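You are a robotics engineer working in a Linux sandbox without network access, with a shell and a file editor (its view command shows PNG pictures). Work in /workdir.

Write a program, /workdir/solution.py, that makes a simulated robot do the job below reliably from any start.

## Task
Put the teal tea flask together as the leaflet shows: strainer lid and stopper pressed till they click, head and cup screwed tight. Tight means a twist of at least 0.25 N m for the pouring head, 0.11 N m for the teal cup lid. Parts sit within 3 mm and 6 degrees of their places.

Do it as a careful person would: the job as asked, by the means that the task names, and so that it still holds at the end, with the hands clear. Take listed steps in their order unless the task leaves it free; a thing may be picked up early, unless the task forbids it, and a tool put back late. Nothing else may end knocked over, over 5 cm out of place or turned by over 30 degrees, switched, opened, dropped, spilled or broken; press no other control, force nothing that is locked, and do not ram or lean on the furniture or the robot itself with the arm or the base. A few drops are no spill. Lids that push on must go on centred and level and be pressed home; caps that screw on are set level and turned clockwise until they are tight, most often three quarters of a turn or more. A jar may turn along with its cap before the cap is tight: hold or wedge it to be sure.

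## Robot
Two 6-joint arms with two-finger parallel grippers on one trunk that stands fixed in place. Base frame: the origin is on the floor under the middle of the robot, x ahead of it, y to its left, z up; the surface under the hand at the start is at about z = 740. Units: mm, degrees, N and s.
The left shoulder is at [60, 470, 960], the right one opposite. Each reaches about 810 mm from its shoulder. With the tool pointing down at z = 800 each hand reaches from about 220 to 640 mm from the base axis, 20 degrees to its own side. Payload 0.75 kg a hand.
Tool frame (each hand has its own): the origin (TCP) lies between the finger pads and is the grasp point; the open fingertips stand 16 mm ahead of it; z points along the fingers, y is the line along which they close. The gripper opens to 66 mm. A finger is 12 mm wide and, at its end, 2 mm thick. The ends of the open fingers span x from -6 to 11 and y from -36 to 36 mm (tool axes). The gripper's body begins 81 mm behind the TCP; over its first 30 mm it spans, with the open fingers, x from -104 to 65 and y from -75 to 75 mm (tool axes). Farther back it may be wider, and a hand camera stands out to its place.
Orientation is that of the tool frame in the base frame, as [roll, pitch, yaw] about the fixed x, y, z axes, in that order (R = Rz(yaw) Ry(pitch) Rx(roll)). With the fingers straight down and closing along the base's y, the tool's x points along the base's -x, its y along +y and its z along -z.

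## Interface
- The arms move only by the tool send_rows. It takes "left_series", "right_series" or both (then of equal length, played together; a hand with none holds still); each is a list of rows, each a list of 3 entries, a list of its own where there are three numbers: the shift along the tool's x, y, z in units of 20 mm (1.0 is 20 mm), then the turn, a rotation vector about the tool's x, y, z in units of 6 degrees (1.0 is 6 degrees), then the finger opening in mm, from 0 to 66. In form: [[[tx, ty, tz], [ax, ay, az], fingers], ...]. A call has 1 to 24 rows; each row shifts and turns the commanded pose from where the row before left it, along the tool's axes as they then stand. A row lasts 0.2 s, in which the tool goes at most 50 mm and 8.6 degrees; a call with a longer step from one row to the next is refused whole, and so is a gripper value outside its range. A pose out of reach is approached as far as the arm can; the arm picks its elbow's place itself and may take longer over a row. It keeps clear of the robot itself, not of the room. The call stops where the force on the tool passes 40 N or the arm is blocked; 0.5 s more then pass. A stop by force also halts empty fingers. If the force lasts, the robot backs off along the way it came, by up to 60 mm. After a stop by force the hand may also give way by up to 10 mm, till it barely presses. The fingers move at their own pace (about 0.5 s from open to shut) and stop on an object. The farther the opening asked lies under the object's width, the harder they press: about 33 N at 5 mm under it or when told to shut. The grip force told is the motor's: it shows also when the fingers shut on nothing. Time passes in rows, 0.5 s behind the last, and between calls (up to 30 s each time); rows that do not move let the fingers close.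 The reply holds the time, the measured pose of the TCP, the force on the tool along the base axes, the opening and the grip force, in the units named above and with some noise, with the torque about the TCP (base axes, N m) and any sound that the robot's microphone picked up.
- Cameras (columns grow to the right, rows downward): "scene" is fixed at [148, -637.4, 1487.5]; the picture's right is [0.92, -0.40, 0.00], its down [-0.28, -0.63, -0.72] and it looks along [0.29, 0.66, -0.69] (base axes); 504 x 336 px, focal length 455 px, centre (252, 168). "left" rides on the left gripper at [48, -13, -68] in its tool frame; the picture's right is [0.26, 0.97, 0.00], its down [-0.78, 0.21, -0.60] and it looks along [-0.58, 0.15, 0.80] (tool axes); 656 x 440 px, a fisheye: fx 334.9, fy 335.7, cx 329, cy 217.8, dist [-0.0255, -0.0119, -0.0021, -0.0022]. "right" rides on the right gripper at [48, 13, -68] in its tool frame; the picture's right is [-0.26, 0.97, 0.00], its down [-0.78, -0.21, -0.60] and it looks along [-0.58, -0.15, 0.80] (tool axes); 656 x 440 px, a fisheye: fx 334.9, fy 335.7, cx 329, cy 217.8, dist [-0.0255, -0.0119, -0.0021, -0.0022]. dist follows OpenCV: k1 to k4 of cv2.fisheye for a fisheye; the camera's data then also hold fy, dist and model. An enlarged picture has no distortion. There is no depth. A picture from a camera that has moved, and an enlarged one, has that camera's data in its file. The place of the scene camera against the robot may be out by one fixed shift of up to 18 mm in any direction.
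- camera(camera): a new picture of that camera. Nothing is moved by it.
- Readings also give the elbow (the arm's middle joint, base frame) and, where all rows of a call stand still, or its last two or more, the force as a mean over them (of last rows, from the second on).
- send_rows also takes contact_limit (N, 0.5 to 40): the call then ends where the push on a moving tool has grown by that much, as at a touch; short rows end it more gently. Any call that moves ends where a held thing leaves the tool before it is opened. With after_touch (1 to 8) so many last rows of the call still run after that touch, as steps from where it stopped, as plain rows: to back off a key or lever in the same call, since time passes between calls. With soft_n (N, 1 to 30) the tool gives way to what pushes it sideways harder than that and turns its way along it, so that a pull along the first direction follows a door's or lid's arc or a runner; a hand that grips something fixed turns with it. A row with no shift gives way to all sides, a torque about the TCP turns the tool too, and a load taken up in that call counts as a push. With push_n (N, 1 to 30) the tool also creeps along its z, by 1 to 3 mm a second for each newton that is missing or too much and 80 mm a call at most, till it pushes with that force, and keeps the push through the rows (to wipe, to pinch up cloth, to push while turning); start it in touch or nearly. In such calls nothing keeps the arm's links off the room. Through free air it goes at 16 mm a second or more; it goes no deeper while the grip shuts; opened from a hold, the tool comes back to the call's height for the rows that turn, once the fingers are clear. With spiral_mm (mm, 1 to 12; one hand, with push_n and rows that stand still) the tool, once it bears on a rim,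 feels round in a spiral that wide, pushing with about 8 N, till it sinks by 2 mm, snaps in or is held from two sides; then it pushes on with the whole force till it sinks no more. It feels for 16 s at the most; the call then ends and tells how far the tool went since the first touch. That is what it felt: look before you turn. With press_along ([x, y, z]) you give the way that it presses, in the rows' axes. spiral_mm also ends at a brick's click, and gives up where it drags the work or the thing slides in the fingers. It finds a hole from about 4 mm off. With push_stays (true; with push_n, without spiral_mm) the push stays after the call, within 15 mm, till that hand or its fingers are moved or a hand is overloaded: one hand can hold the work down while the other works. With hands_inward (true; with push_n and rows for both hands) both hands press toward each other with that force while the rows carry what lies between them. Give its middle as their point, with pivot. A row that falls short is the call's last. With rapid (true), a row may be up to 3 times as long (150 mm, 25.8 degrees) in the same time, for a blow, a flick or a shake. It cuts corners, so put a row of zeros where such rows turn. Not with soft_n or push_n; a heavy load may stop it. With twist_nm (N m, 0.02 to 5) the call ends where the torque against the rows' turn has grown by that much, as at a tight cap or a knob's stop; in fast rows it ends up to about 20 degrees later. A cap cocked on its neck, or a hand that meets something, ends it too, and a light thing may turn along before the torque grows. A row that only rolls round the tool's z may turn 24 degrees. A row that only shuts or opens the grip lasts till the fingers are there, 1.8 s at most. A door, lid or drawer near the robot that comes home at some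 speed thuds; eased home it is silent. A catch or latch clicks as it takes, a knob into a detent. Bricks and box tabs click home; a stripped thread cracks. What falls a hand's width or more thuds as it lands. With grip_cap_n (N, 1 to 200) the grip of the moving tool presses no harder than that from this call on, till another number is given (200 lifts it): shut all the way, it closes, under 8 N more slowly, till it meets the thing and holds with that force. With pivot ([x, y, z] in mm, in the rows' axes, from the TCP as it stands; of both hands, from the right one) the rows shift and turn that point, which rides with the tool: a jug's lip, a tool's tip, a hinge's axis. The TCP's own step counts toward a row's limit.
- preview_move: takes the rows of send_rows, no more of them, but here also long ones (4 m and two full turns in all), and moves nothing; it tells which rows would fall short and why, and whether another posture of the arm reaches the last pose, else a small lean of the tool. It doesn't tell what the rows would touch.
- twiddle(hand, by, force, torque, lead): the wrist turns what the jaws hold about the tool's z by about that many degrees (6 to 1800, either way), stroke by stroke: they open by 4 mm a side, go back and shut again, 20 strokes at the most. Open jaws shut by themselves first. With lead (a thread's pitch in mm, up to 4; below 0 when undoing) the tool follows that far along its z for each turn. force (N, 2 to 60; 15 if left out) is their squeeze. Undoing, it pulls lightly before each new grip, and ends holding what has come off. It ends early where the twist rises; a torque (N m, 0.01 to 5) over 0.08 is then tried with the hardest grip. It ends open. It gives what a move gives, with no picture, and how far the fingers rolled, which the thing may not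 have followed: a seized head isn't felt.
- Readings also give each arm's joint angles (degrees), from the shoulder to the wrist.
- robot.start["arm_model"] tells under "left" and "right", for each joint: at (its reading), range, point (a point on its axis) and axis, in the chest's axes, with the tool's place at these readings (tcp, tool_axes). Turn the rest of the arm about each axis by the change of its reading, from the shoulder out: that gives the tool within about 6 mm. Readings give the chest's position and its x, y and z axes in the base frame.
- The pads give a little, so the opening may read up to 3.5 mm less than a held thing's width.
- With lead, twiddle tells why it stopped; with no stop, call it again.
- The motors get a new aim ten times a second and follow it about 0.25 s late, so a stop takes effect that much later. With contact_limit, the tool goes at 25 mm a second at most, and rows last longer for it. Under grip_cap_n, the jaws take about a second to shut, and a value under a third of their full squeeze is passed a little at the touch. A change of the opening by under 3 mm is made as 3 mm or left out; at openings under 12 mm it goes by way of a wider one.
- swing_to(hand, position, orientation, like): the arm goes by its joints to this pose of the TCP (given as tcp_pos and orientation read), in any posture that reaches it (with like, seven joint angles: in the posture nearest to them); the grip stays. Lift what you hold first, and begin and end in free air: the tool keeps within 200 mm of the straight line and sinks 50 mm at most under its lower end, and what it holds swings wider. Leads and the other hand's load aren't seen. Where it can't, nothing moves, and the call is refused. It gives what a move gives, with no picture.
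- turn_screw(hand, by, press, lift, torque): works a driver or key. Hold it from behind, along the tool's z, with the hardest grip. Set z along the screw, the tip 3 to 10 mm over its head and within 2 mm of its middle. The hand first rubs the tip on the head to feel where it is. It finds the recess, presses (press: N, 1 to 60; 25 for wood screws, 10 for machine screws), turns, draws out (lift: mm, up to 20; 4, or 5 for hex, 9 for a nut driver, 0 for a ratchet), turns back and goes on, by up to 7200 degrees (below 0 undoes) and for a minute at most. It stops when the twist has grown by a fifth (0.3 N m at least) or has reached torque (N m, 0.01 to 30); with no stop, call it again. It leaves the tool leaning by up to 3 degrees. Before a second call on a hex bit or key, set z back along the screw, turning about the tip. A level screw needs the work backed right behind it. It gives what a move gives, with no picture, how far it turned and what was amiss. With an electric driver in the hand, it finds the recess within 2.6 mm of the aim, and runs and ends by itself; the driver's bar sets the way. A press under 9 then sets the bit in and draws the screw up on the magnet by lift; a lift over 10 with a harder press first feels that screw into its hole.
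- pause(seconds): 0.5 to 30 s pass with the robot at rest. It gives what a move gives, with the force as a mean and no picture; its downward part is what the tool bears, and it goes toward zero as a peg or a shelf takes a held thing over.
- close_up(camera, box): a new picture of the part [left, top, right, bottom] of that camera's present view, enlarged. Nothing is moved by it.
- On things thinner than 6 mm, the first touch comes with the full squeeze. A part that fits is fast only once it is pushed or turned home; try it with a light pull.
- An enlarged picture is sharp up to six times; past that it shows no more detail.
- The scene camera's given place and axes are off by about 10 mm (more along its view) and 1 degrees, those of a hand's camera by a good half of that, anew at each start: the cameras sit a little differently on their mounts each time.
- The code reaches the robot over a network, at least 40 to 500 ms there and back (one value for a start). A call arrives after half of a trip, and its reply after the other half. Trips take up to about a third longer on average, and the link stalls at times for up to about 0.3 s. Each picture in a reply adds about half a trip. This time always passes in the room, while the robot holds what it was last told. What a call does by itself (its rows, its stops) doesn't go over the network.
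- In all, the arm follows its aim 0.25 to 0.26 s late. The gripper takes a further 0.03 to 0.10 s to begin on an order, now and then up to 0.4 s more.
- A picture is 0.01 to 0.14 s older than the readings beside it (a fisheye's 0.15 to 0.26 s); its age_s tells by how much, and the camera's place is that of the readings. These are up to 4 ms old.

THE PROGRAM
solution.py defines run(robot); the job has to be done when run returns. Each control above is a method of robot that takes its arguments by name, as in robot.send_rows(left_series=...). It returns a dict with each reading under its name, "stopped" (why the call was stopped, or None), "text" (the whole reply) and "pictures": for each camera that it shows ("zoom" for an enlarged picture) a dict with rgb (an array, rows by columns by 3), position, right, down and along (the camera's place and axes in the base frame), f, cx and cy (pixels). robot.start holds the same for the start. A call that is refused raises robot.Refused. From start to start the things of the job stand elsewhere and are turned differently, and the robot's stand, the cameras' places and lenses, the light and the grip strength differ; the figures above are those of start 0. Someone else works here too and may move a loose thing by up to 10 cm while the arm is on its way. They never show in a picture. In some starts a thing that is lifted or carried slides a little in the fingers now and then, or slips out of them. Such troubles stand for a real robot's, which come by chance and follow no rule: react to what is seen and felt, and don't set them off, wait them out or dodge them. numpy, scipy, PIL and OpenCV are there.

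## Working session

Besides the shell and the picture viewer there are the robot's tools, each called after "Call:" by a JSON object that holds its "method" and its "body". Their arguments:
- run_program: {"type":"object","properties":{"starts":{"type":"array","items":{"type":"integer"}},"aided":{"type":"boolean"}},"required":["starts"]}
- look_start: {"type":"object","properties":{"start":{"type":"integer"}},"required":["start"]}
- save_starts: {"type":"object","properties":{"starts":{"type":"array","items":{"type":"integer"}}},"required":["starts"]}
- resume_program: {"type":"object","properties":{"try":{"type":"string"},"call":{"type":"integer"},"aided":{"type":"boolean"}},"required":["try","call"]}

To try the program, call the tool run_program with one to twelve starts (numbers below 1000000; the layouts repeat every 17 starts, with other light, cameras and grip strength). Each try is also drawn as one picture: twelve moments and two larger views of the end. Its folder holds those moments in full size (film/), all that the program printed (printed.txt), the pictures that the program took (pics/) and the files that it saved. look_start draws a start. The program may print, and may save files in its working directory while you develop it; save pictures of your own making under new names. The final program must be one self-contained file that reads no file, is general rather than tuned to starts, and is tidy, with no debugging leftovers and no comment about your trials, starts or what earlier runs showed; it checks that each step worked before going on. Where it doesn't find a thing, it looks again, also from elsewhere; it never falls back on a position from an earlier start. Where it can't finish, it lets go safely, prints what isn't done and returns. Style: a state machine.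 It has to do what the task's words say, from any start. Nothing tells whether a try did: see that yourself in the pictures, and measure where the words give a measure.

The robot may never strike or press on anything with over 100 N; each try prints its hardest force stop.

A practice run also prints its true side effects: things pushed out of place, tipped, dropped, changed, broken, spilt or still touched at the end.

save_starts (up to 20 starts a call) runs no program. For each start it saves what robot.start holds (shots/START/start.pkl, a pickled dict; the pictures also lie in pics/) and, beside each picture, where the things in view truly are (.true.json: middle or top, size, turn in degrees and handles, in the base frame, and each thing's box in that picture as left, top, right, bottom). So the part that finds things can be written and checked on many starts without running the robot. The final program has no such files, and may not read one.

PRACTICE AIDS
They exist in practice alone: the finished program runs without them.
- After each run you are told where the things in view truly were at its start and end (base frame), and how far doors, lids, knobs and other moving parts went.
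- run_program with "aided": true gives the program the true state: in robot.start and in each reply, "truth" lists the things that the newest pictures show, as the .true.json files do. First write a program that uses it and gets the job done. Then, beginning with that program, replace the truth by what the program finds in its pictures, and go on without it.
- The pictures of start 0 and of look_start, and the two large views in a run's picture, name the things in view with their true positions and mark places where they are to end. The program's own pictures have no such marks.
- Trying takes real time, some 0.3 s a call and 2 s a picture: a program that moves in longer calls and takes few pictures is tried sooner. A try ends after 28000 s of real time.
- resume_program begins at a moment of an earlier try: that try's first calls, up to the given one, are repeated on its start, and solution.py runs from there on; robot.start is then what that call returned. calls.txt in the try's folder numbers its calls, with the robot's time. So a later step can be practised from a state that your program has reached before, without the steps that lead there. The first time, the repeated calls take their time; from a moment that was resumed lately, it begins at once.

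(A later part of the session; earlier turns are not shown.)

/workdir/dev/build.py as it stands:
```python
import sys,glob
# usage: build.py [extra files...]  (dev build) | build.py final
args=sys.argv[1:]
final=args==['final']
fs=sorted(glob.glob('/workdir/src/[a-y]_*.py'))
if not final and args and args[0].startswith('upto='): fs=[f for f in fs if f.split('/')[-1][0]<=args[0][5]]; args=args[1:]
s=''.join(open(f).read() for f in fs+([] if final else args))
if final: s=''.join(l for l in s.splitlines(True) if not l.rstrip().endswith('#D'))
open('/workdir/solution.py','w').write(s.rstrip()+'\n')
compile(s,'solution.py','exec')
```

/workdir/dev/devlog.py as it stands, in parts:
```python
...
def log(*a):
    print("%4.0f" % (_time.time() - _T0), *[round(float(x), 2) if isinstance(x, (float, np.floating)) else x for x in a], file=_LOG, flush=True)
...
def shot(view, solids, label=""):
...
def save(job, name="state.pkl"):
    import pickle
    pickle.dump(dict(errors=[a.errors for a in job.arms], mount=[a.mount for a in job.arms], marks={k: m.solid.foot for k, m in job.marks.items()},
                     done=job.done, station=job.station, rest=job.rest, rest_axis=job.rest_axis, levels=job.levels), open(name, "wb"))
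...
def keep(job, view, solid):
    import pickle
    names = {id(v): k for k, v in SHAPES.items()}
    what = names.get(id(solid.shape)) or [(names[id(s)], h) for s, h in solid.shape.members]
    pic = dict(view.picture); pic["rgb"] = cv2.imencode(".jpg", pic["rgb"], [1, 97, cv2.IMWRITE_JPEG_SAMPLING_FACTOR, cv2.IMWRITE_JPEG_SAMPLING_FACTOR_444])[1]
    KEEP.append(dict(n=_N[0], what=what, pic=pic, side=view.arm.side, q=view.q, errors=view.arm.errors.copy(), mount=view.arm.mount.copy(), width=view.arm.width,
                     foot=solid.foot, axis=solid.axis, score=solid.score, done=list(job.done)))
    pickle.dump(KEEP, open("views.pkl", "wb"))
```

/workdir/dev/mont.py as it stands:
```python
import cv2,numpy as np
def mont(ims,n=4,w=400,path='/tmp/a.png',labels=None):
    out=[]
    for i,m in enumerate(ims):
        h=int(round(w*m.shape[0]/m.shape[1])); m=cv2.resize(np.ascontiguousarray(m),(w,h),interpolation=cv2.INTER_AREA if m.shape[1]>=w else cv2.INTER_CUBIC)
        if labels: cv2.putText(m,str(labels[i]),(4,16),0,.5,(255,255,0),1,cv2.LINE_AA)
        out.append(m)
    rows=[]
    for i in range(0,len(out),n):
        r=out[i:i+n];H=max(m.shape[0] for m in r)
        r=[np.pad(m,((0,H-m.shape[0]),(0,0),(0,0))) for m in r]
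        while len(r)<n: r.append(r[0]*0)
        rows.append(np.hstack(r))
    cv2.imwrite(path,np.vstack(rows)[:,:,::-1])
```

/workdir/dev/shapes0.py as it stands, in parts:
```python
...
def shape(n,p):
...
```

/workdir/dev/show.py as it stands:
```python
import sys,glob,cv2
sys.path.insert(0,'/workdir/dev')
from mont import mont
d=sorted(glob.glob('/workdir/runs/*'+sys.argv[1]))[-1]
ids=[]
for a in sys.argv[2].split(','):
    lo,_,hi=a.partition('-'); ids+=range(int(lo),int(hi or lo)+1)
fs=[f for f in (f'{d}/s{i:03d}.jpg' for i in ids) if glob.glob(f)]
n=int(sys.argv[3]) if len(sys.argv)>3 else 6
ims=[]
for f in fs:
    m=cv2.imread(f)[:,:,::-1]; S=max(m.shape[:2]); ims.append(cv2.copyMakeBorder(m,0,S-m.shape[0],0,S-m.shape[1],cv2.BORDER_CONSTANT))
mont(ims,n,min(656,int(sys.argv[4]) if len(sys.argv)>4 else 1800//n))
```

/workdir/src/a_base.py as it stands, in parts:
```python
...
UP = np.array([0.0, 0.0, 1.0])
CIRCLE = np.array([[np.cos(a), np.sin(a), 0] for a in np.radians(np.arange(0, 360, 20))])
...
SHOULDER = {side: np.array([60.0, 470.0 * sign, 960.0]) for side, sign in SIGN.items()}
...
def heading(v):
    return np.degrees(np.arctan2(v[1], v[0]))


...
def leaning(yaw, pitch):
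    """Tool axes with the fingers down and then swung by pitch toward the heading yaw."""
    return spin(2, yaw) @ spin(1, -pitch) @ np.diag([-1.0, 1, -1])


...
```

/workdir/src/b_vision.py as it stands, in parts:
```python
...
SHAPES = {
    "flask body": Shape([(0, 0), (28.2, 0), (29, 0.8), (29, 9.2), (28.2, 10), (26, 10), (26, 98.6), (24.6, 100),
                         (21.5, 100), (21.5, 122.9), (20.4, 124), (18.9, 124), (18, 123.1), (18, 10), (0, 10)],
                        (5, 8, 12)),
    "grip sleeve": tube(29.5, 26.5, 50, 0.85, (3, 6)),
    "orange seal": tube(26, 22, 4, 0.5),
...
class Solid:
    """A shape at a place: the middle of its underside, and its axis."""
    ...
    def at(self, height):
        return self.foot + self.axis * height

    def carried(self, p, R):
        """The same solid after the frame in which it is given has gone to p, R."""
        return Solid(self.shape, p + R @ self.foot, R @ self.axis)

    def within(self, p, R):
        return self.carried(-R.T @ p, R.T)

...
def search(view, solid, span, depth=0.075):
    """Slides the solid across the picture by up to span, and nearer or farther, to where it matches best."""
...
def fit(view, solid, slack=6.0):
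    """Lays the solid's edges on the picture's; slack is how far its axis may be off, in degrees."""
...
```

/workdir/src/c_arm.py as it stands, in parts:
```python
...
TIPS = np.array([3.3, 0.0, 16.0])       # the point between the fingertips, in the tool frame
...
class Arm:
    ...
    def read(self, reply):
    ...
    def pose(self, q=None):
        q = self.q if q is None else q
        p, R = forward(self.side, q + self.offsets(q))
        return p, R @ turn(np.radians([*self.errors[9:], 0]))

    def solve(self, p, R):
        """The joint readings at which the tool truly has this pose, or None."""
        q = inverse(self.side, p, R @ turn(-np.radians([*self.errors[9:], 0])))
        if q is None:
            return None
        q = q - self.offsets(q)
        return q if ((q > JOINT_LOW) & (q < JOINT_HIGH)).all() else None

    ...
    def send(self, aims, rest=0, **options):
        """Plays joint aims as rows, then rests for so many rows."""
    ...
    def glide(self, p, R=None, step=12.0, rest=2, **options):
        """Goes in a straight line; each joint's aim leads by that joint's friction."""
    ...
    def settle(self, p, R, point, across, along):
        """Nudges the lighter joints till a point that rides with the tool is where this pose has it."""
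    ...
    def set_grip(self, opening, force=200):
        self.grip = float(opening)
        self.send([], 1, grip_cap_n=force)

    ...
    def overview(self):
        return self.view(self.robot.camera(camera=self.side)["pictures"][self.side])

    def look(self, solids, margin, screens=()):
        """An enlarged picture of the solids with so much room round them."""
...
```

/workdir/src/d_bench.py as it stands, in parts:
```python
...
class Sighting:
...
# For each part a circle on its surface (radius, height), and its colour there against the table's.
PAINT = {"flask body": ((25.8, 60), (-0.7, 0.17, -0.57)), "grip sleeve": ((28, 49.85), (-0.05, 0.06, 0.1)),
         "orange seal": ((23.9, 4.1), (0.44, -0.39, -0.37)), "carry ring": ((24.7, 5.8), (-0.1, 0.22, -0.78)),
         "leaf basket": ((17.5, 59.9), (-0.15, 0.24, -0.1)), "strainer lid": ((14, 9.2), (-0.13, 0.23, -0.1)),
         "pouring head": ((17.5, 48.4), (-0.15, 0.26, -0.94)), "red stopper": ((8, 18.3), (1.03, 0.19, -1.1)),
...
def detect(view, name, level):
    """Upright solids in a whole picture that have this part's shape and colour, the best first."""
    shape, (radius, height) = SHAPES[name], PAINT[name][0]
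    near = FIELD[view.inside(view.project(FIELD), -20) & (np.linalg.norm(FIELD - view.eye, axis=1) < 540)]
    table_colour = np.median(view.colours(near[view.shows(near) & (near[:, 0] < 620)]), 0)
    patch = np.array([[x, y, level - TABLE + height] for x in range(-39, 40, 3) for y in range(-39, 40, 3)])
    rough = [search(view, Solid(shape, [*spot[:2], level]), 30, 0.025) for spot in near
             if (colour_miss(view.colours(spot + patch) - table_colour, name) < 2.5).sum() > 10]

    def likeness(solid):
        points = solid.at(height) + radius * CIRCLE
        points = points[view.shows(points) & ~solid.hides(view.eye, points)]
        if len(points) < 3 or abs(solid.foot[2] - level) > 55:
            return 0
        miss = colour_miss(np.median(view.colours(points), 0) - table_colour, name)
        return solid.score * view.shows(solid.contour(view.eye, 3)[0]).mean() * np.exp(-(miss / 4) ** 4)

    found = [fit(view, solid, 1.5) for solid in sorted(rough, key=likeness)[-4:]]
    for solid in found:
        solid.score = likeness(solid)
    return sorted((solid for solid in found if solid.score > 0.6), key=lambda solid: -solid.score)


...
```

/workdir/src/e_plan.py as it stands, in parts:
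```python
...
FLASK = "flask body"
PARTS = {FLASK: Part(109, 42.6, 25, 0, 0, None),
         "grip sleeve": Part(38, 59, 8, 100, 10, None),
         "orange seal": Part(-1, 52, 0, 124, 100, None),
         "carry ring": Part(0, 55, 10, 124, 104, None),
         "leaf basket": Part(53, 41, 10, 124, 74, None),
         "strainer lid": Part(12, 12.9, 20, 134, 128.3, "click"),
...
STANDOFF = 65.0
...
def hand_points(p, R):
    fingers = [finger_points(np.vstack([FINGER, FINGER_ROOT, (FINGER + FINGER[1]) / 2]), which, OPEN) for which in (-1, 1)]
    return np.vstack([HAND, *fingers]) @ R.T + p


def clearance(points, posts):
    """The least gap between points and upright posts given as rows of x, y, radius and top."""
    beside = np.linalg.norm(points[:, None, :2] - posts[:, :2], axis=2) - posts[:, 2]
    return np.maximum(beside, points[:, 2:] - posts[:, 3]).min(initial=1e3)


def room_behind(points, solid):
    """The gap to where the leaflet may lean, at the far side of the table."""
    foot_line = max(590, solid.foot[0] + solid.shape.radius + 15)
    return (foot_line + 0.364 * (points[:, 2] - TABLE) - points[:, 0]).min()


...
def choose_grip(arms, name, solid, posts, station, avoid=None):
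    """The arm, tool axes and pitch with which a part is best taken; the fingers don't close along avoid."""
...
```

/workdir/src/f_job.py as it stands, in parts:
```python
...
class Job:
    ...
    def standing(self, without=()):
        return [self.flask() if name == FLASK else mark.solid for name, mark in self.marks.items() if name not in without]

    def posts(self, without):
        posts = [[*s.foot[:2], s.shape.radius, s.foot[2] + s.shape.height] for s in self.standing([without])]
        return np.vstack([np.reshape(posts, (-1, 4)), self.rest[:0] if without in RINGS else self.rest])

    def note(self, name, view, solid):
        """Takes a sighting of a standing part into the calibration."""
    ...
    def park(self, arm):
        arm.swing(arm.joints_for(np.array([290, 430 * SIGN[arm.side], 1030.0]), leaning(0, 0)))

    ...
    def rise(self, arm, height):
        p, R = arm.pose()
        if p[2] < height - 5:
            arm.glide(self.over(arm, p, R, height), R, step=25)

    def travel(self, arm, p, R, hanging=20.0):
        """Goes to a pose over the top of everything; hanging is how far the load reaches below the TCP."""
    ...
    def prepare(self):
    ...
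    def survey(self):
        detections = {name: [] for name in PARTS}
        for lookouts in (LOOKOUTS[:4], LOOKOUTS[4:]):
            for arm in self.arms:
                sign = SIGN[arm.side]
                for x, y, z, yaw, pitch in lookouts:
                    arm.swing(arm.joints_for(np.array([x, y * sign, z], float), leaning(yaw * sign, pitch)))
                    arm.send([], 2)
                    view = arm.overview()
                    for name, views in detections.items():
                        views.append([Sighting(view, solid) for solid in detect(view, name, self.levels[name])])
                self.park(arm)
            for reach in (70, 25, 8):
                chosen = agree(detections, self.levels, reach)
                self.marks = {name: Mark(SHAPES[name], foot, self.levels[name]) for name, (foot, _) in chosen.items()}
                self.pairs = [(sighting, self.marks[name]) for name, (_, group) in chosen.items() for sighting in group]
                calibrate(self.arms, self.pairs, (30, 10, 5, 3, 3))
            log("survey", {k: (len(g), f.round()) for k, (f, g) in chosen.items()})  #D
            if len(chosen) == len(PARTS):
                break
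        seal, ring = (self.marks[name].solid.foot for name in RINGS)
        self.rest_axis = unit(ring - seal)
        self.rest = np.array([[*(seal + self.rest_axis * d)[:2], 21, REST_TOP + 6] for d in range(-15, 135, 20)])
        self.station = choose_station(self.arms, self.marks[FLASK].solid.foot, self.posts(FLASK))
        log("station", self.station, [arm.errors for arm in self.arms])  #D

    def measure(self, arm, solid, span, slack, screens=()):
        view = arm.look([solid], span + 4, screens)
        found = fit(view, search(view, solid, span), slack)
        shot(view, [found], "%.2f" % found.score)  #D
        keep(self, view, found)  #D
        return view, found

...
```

View /tmp/a.png

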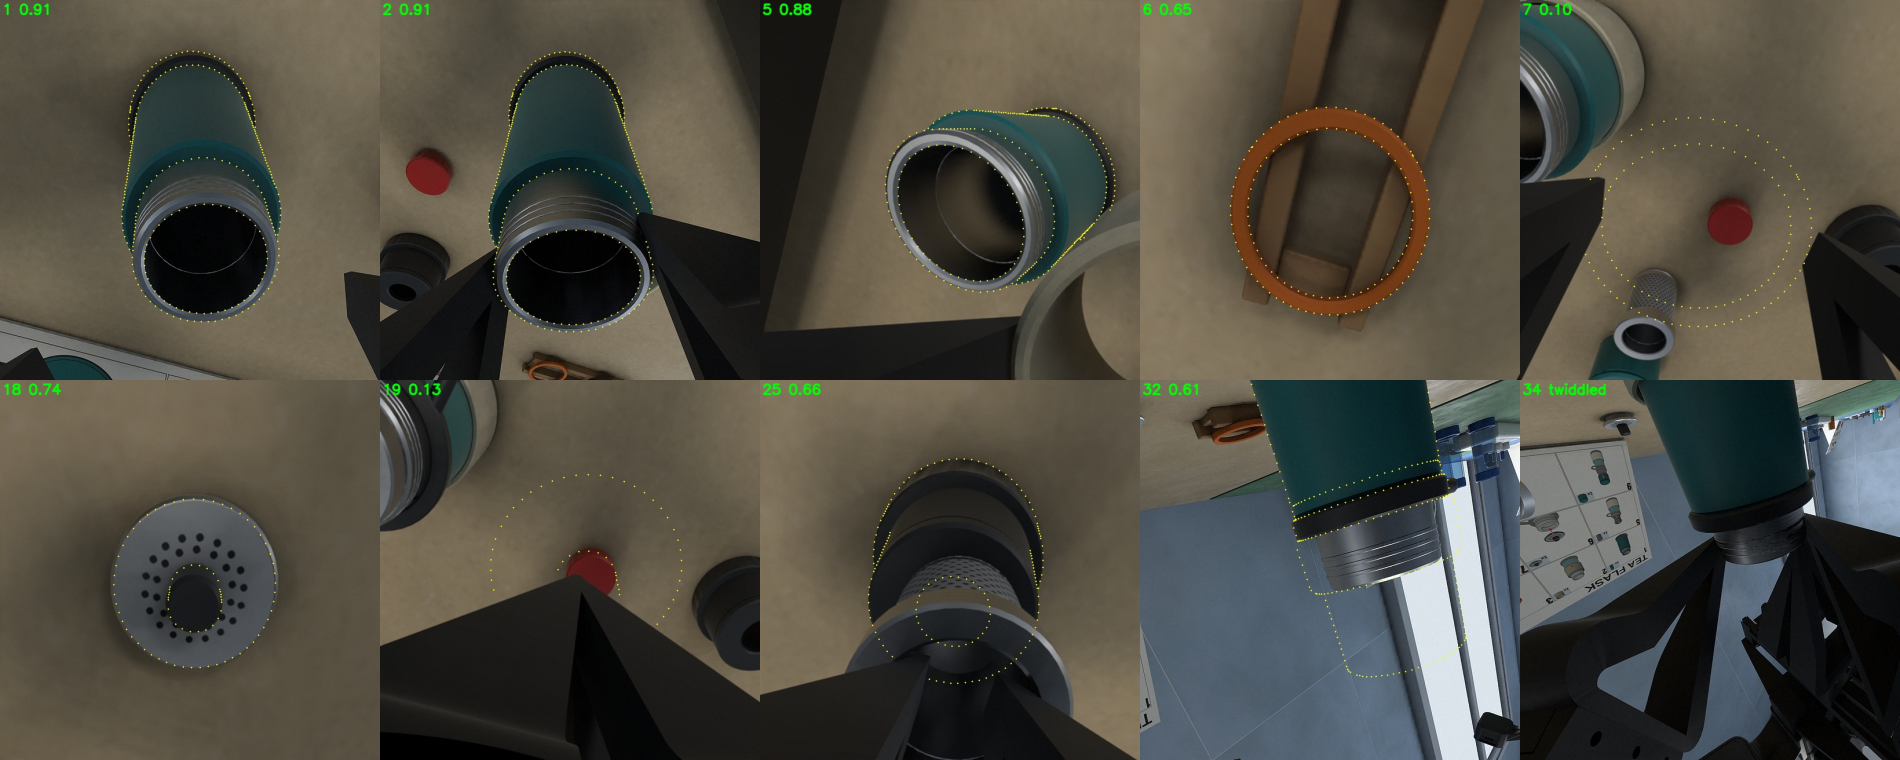

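```bash
cd /workdir
python3 - <<'E'
s=open('src/d_bench.py').read()
s=s.replace("    found = [fit(view, solid, 1.5) for solid in sorted(rough, key=likeness)[-4:]]","    found = [fit(view, search(view, solid, 12, 0.05), 1.5) for solid in sorted(rough, key=likeness)[-4:]]")
s=s.replace('''    def likeness(solid):
        points = solid.at(height) + radius * CIRCLE''','''    def likeness(solid):
        points = solid.at(height) + radius * CIRCLE''').replace('"flask body": ((25.8, 60)','"flask body": ((26, 90)').replace("((28, 49.85)","((28, 50)").replace("((23.9, 4.1)","((24, 4)").replace("((24.7, 5.8)","((24.7, 6)").replace("((17.5, 59.9)","((17.5, 60)")
open('src/d_bench.py','w').write(s)
s=open('src/f_job.py').read()
s=s.replace('''                    view = arm.overview()
''','''                    view = arm.overview()
                    keep(self, view, None)  #D
''')
open('src/f_job.py','w').write(s)
s=open('dev/devlog.py').read()
s=s.replace("    what = names.get","    if solid is None: solid = Solid(SHAPES[FLASK], [0, 0, 0])\n    what = names.get")
open('dev/devlog.py','w').write(s)
E
cat > dev/expH.py <<'E'


def run(robot):
    job=Job(robot); job.prepare(); job.survey(); save(job); rng=np.random.default_rng(int(abs(job.arms[0].q[0])*100))
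    for arm in job.arms:
        for name,m in list(job.marks.items()):
            solid=m.solid; n=0
            for k in range(40):
                pitch=rng.choice([0,0,15,30,45]); R=leaning(heading(solid.foot-SHOULDER[arm.side])+rng.uniform(-80,80)*(1 if pitch<20 else .3),pitch)
                p=solid.at(solid.shape.height)-R@TIPS-rng.uniform(25,75)*R[:,2]+rng.uniform(-25,25)*R[:,1]
                q=arm.solve(p,R); pts=hand_points(p,R)
                if q is None or q[2]<28 or clearance(pts,job.posts(None))<15 or room_behind(pts,solid)<5 or arm.solve(p+60*UP,R) is None: continue
                job.travel(arm,p,R); view,found=job.measure(arm,solid,8,1.0,job.standing([name])); log(name,found.foot-solid.foot,found.score); n+=1
                if n==2: break
        job.rise(arm,990); job.park(arm)
    name='orange seal'; part=PARTS[name]
    arm,R,pitch=choose_grip(job.arms,name,job.marks[name].solid,job.posts(name),job.station,job.rest_axis)
    for squash in (8,5,3.5,2.5):
        solid=job.marks[name].solid
        job.travel(arm,solid.at(part.tips)-R@TIPS-STANDOFF*R[:,2],R)
        view,found=job.measure(arm,solid,12,1.0); found=job.note(name,view,found)
        p=found.at(-2)-R@TIPS
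        arm.glide(p,R,step=8,rest=3); arm.settle(p,R,TIPS,1.2,1.2); held=found.within(*arm.pose())
        arm.set_grip(52-squash); arm.send([],2); log('squash',squash,arm.width,arm.reply[arm.side+'_grasp_force'],held.foot)
        arm.glide(p+40*UP,R); arm.glide(p+60*UP+40*R[:,1],R,step=25); arm.glide(p+30*UP,R,step=25)
        view=arm.look([held.carried(*arm.pose())],10); shot(view,[held.carried(*arm.pose())],'squash %.1f'%squash); log(arm.width,arm.reply[arm.side+'_grasp_force'])
        arm.glide(p+1*UP,R,step=6); arm.set_grip(66)
E
python3 dev/build.py dev/devlog.py dev/expH.py
```

```text
(no output)
```

Call:
{"method": "run_program", "body": {"starts": [12,22,9]}}

```text
start 12: the program ran to its end; ended at 348 s after 222 calls; force stops 0; side effects: tf seal is still touched; picture: runs/017_start12/film.png
truly, at the start (base frame, mm): teal flask body middle [353.0, 187.0, 802.0], turned 28.0 degrees; grip sleeve middle [617.0, 410.0, 765.0], turned 173.0 degrees; orange seal middle [506.0, 253.0, 754.0], turned -55.0 degrees; carry ring middle [449.0, 335.0, 755.0], turned 125.0 degrees; leaf basket middle [452.0, 173.0, 770.0], turned 179.0 degrees; strainer lid middle [345.0, 408.0, 750.0], turned -65.0 degrees; pouring head middle [474.0, 70.0, 764.0], turned 152.0 degrees; red stopper middle [551.0, 79.0, 749.0], turned -177.0 degrees; teal cup lid middle [503.0, -55.0, 765.0], turned 151.0 degrees; ring rest middle [474.0, 298.0, 746.0], turned -55.0 degrees
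truly, at the end (base frame, mm): teal flask body middle [353.0, 187.0, 802.0], turned 28.0 degrees; grip sleeve middle [617.0, 410.0, 765.0], turned 173.0 degrees; orange seal middle [517.0, 254.0, 758.0], turned -65.0 degrees; carry ring middle [439.0, 333.0, 743.0], turned 99.0 degrees; leaf basket middle [452.0, 173.0, 770.0], turned 179.0 degrees; strainer lid middle [345.0, 408.0, 750.0], turned -65.0 degrees; pouring head middle [474.0, 70.0, 764.0], turned 152.0 degrees; red stopper middle [551.0, 79.0, 749.0], turned -177.0 degrees; teal cup lid middle [503.0, -55.0, 765.0], turned 151.0 degrees; ring rest middle [504.0, 309.0, 746.0], turned -76.0 degrees; leaflet middle [757.0, 106.0, 873.0], turned -100.0 degrees

start 22: the program ran to its end; ended at 325 s after 231 calls; force stops 0; side effects: none; picture: runs/017_start22/film.png
truly, at the start (base frame, mm): teal flask body middle [528.0, -294.0, 802.0], turned 85.0 degrees; grip sleeve middle [431.0, -78.0, 765.0], turned 158.0 degrees; orange seal middle [339.0, 118.0, 754.0], turned -81.0 degrees; carry ring middle [323.0, 217.0, 755.0], turned 99.0 degrees; leaf basket middle [566.0, -179.0, 770.0], turned -111.0 degrees; strainer lid middle [591.0, 164.0, 750.0], turned -112.0 degrees; pouring head middle [443.0, 76.0, 764.0], turned 31.0 degrees; red stopper middle [446.0, -270.0, 749.0], turned -58.0 degrees; teal cup lid middle [313.0, -236.0, 765.0], turned 22.0 degrees; ring rest middle [330.0, 173.0, 746.0], turned -81.0 degrees
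truly, at the end (base frame, mm): teal flask body middle [528.0, -294.0, 802.0], turned 85.0 degrees; grip sleeve middle [431.0, -78.0, 765.0], turned 158.0 degrees; orange seal middle [352.0, 120.0, 754.0], turned -66.0 degrees; carry ring middle [328.0, 213.0, 755.0], turned 100.0 degrees; leaf basket middle [497.0, -136.0, 770.0], turned -112.0 degrees; strainer lid middle [591.0, 164.0, 750.0], turned -112.0 degrees; pouring head middle [443.0, 76.0, 764.0], turned 31.0 degrees; teal cup lid middle [313.0, -236.0, 765.0], turned 22.0 degrees; ring rest middle [334.0, 168.0, 746.0], turned -77.0 degrees

start 9: the program ran to its end; ended at 350 s after 225 calls; force stops 0; side effects: none; picture: runs/017_start9/film.png
truly, at the start (base frame, mm): teal flask body middle [453.0, -16.0, 802.0], turned -51.0 degrees; grip sleeve middle [306.0, 237.0, 765.0], turned -168.0 degrees; orange seal middle [525.0, 195.0, 754.0], turned -68.0 degrees; carry ring middle [488.0, 287.0, 755.0], turned 112.0 degrees; leaf basket middle [615.0, -141.0, 770.0], turned 141.0 degrees; strainer lid middle [377.0, 79.0, 750.0], turned 108.0 degrees; pouring head middle [320.0, -311.0, 764.0], turned -46.0 degrees; red stopper middle [547.0, 81.0, 749.0], turned 174.0 degrees; teal cup lid middle [332.0, 0.0, 765.0], turned -96.0 degrees; ring rest middle [505.0, 246.0, 746.0], turned -68.0 degrees
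truly, at the end (base frame, mm): teal flask body middle [453.0, -16.0, 802.0], turned -51.0 degrees; grip sleeve middle [306.0, 237.0, 765.0], turned -168.0 degrees; orange seal middle [477.0, 182.0, 752.0], turned -65.0 degrees; carry ring middle [476.0, 283.0, 755.0], turned 107.0 degrees; leaf basket middle [615.0, -141.0, 770.0], turned 141.0 degrees; strainer lid middle [377.0, 79.0, 750.0], turned 108.0 degrees; pouring head middle [320.0, -311.0, 764.0], turned -46.0 degrees; red stopper middle [547.0, 81.0, 749.0], turned 174.0 degrees; teal cup lid middle [332.0, 0.0, 765.0], turned -96.0 degrees; ring rest middle [486.0, 240.0, 746.0], turned -74.0 degrees; leaflet middle [780.0, -107.0, 873.0], turned -90.0 degrees
```

```bash
cd /workdir; for s in 12 22 9; do grep -A2 "squash [0-9.]* [0-9]" runs/017_start$s/log.txt | cut -c1-130; done
```

```text
 198 squash 8 44.1 1.5 [ 2.7   0.39 13.19]
 204       [pic 28] squash 8.0
 204 43.7 0.1
--
 221 squash 5 46.8 0.9 [ 3.58 -0.87 14.87]
 227       [pic 30] squash 5.0
 227 46.6 0.0
--
 243 squash 3.5 48.9 1.3 [ 3.51 -0.14 14.98]
 250       [pic 32] squash 3.5
 250 48.5 0.0
--
 268 squash 2.5 49.8 0.1 [ 3.7  -0.22 13.96]
 274       [pic 34] squash 2.5
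 274 49.6 0.0
 193 squash 8 44.3 0.9 [ 3.11 -0.23 14.37]
 199       [pic 30] squash 8.0
 199 43.9 0.2
--
 214 squash 5 47.3 1.2 [ 2.87  0.22 13.95]
 219       [pic 32] squash 5.0
 219 47.1 0.1
--
 238 squash 3.5 48.9 0.3 [ 4.18 -0.32 15.17]
 245       [pic 34] squash 3.5
 245 49.0 0.1
--
 266 squash 2.5 49.0 1.7 [ 4.55  0.14 14.18]
 272       [pic 36] squash 2.5
 272 48.6 0.0
 190 squash 8 44.3 1.4 [ 2.09 -0.22 13.65]
 196       [pic 28] squash 8.0
 196 44.0 0.0
--
 214 squash 5 45.4 0.5 [ 3.37 -0.22 13.91]
 219       [pic 30] squash 5.0
 219 45.1 0.0
--
 236 squash 3.5 48.8 0.9 [ 2.66 -0.89 14.57]
 243       [pic 32] squash 3.5
 243 48.6 0.1
--
 289 squash 2.5 50.6 2.6 [ 3.26  1.   16.29]
 296       [pic 34] squash 2.5
 296 49.9 0.1
```

```bash
cd /workdir; python3 dev/show.py 017_start12 27-34 8 230; cp /tmp/a.png /tmp/b1.png; python3 dev/show.py 017_start22 29-36 8 230; cp /tmp/a.png /tmp/b2.png; python3 dev/show.py 017_start9 27-34 8 230; python3 -c "
import cv2,numpy as np
cv2.imwrite('/tmp/a.png',np.vstack([cv2.imread(f) for f in ('/tmp/b1.png','/tmp/b2.png','/tmp/a.png')]))"; tail -42 runs/017_start22/calls.txt | cut -c1-170 | head -24
```

```text
190 261.4 s swing_to
191 263.5 s send_rows
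192 264.5 s send_rows
193 264.5 s close_up
194 267.9 s send_rows
195 268.8 s send_rows
196 269.8 s send_rows
197 271.8 s send_rows
198 273.3 s send_rows
199 275.1 s send_rows
200 275.1 s close_up
201 277.6 s send_rows
202 279.8 s send_rows
203 282.1 s send_rows
204 283.0 s swing_to
205 284.9 s send_rows
206 285.9 s send_rows
207 285.9 s close_up
208 289.3 s send_rows
209 291.0 s send_rows
210 292.0 s send_rows
211 293.9 s send_rows
212 295.5 s send_rows
213 297.1 s send_rows
```

View /tmp/a.png

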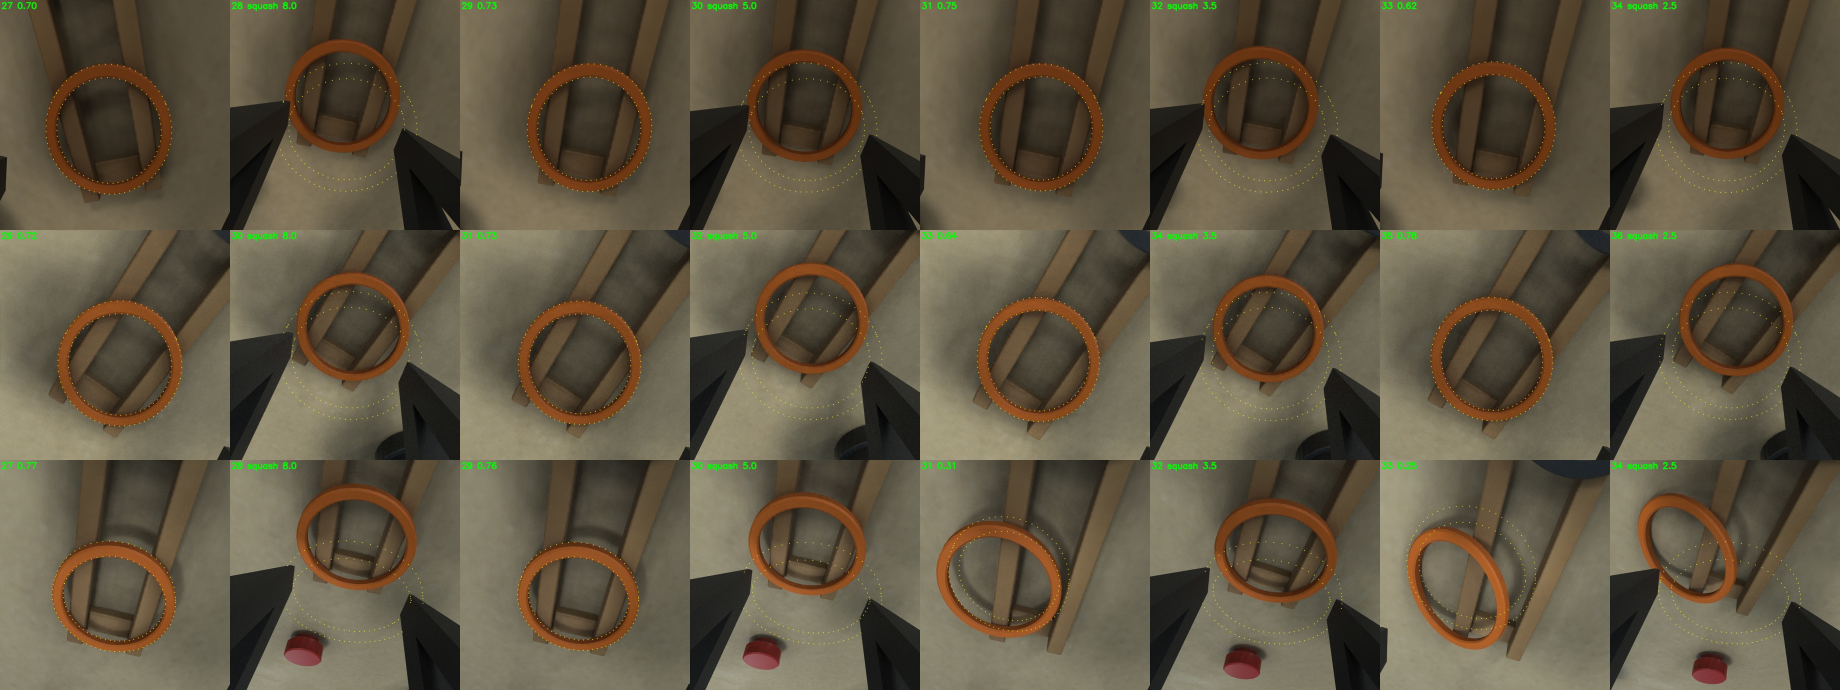

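```bash
cd /workdir
cat > /tmp/t9.py <<'E'
sys_path=__import__('sys').path.insert(0,'/workdir/dev')
from off import *
from mont import mont
import cv2
V=[v for s in (9,22,12) for v in pickle.load(open(f'/workdir/runs/017_start{s}/views.pkl','rb')) if 'dist' not in v['pic']]
ims=[];lab=[]
for k in ('flask body','leaf basket','strainer lid','pouring head','red stopper','cup lid'):
    c=[v for v in V if v['what']==k]; c.sort(key=lambda v:-abs(v['pic']['along'][2])*-1)
    for v in c[:2]:
        m=cv2.imdecode(v['pic']['rgb'],1); m=(255*(m/255.)**.7).astype(np.uint8); S=max(m.shape[:2]); ims.append(cv2.copyMakeBorder(m,0,S-m.shape[0],0,S-m.shape[1],0)[::-1,::-1]); lab.append('%s %.2f'%(k,v['score']))
mont(ims,4,500,'/tmp/a.png',lab)
E
python3 /tmp/t9.py
```

```text
(no output)
```

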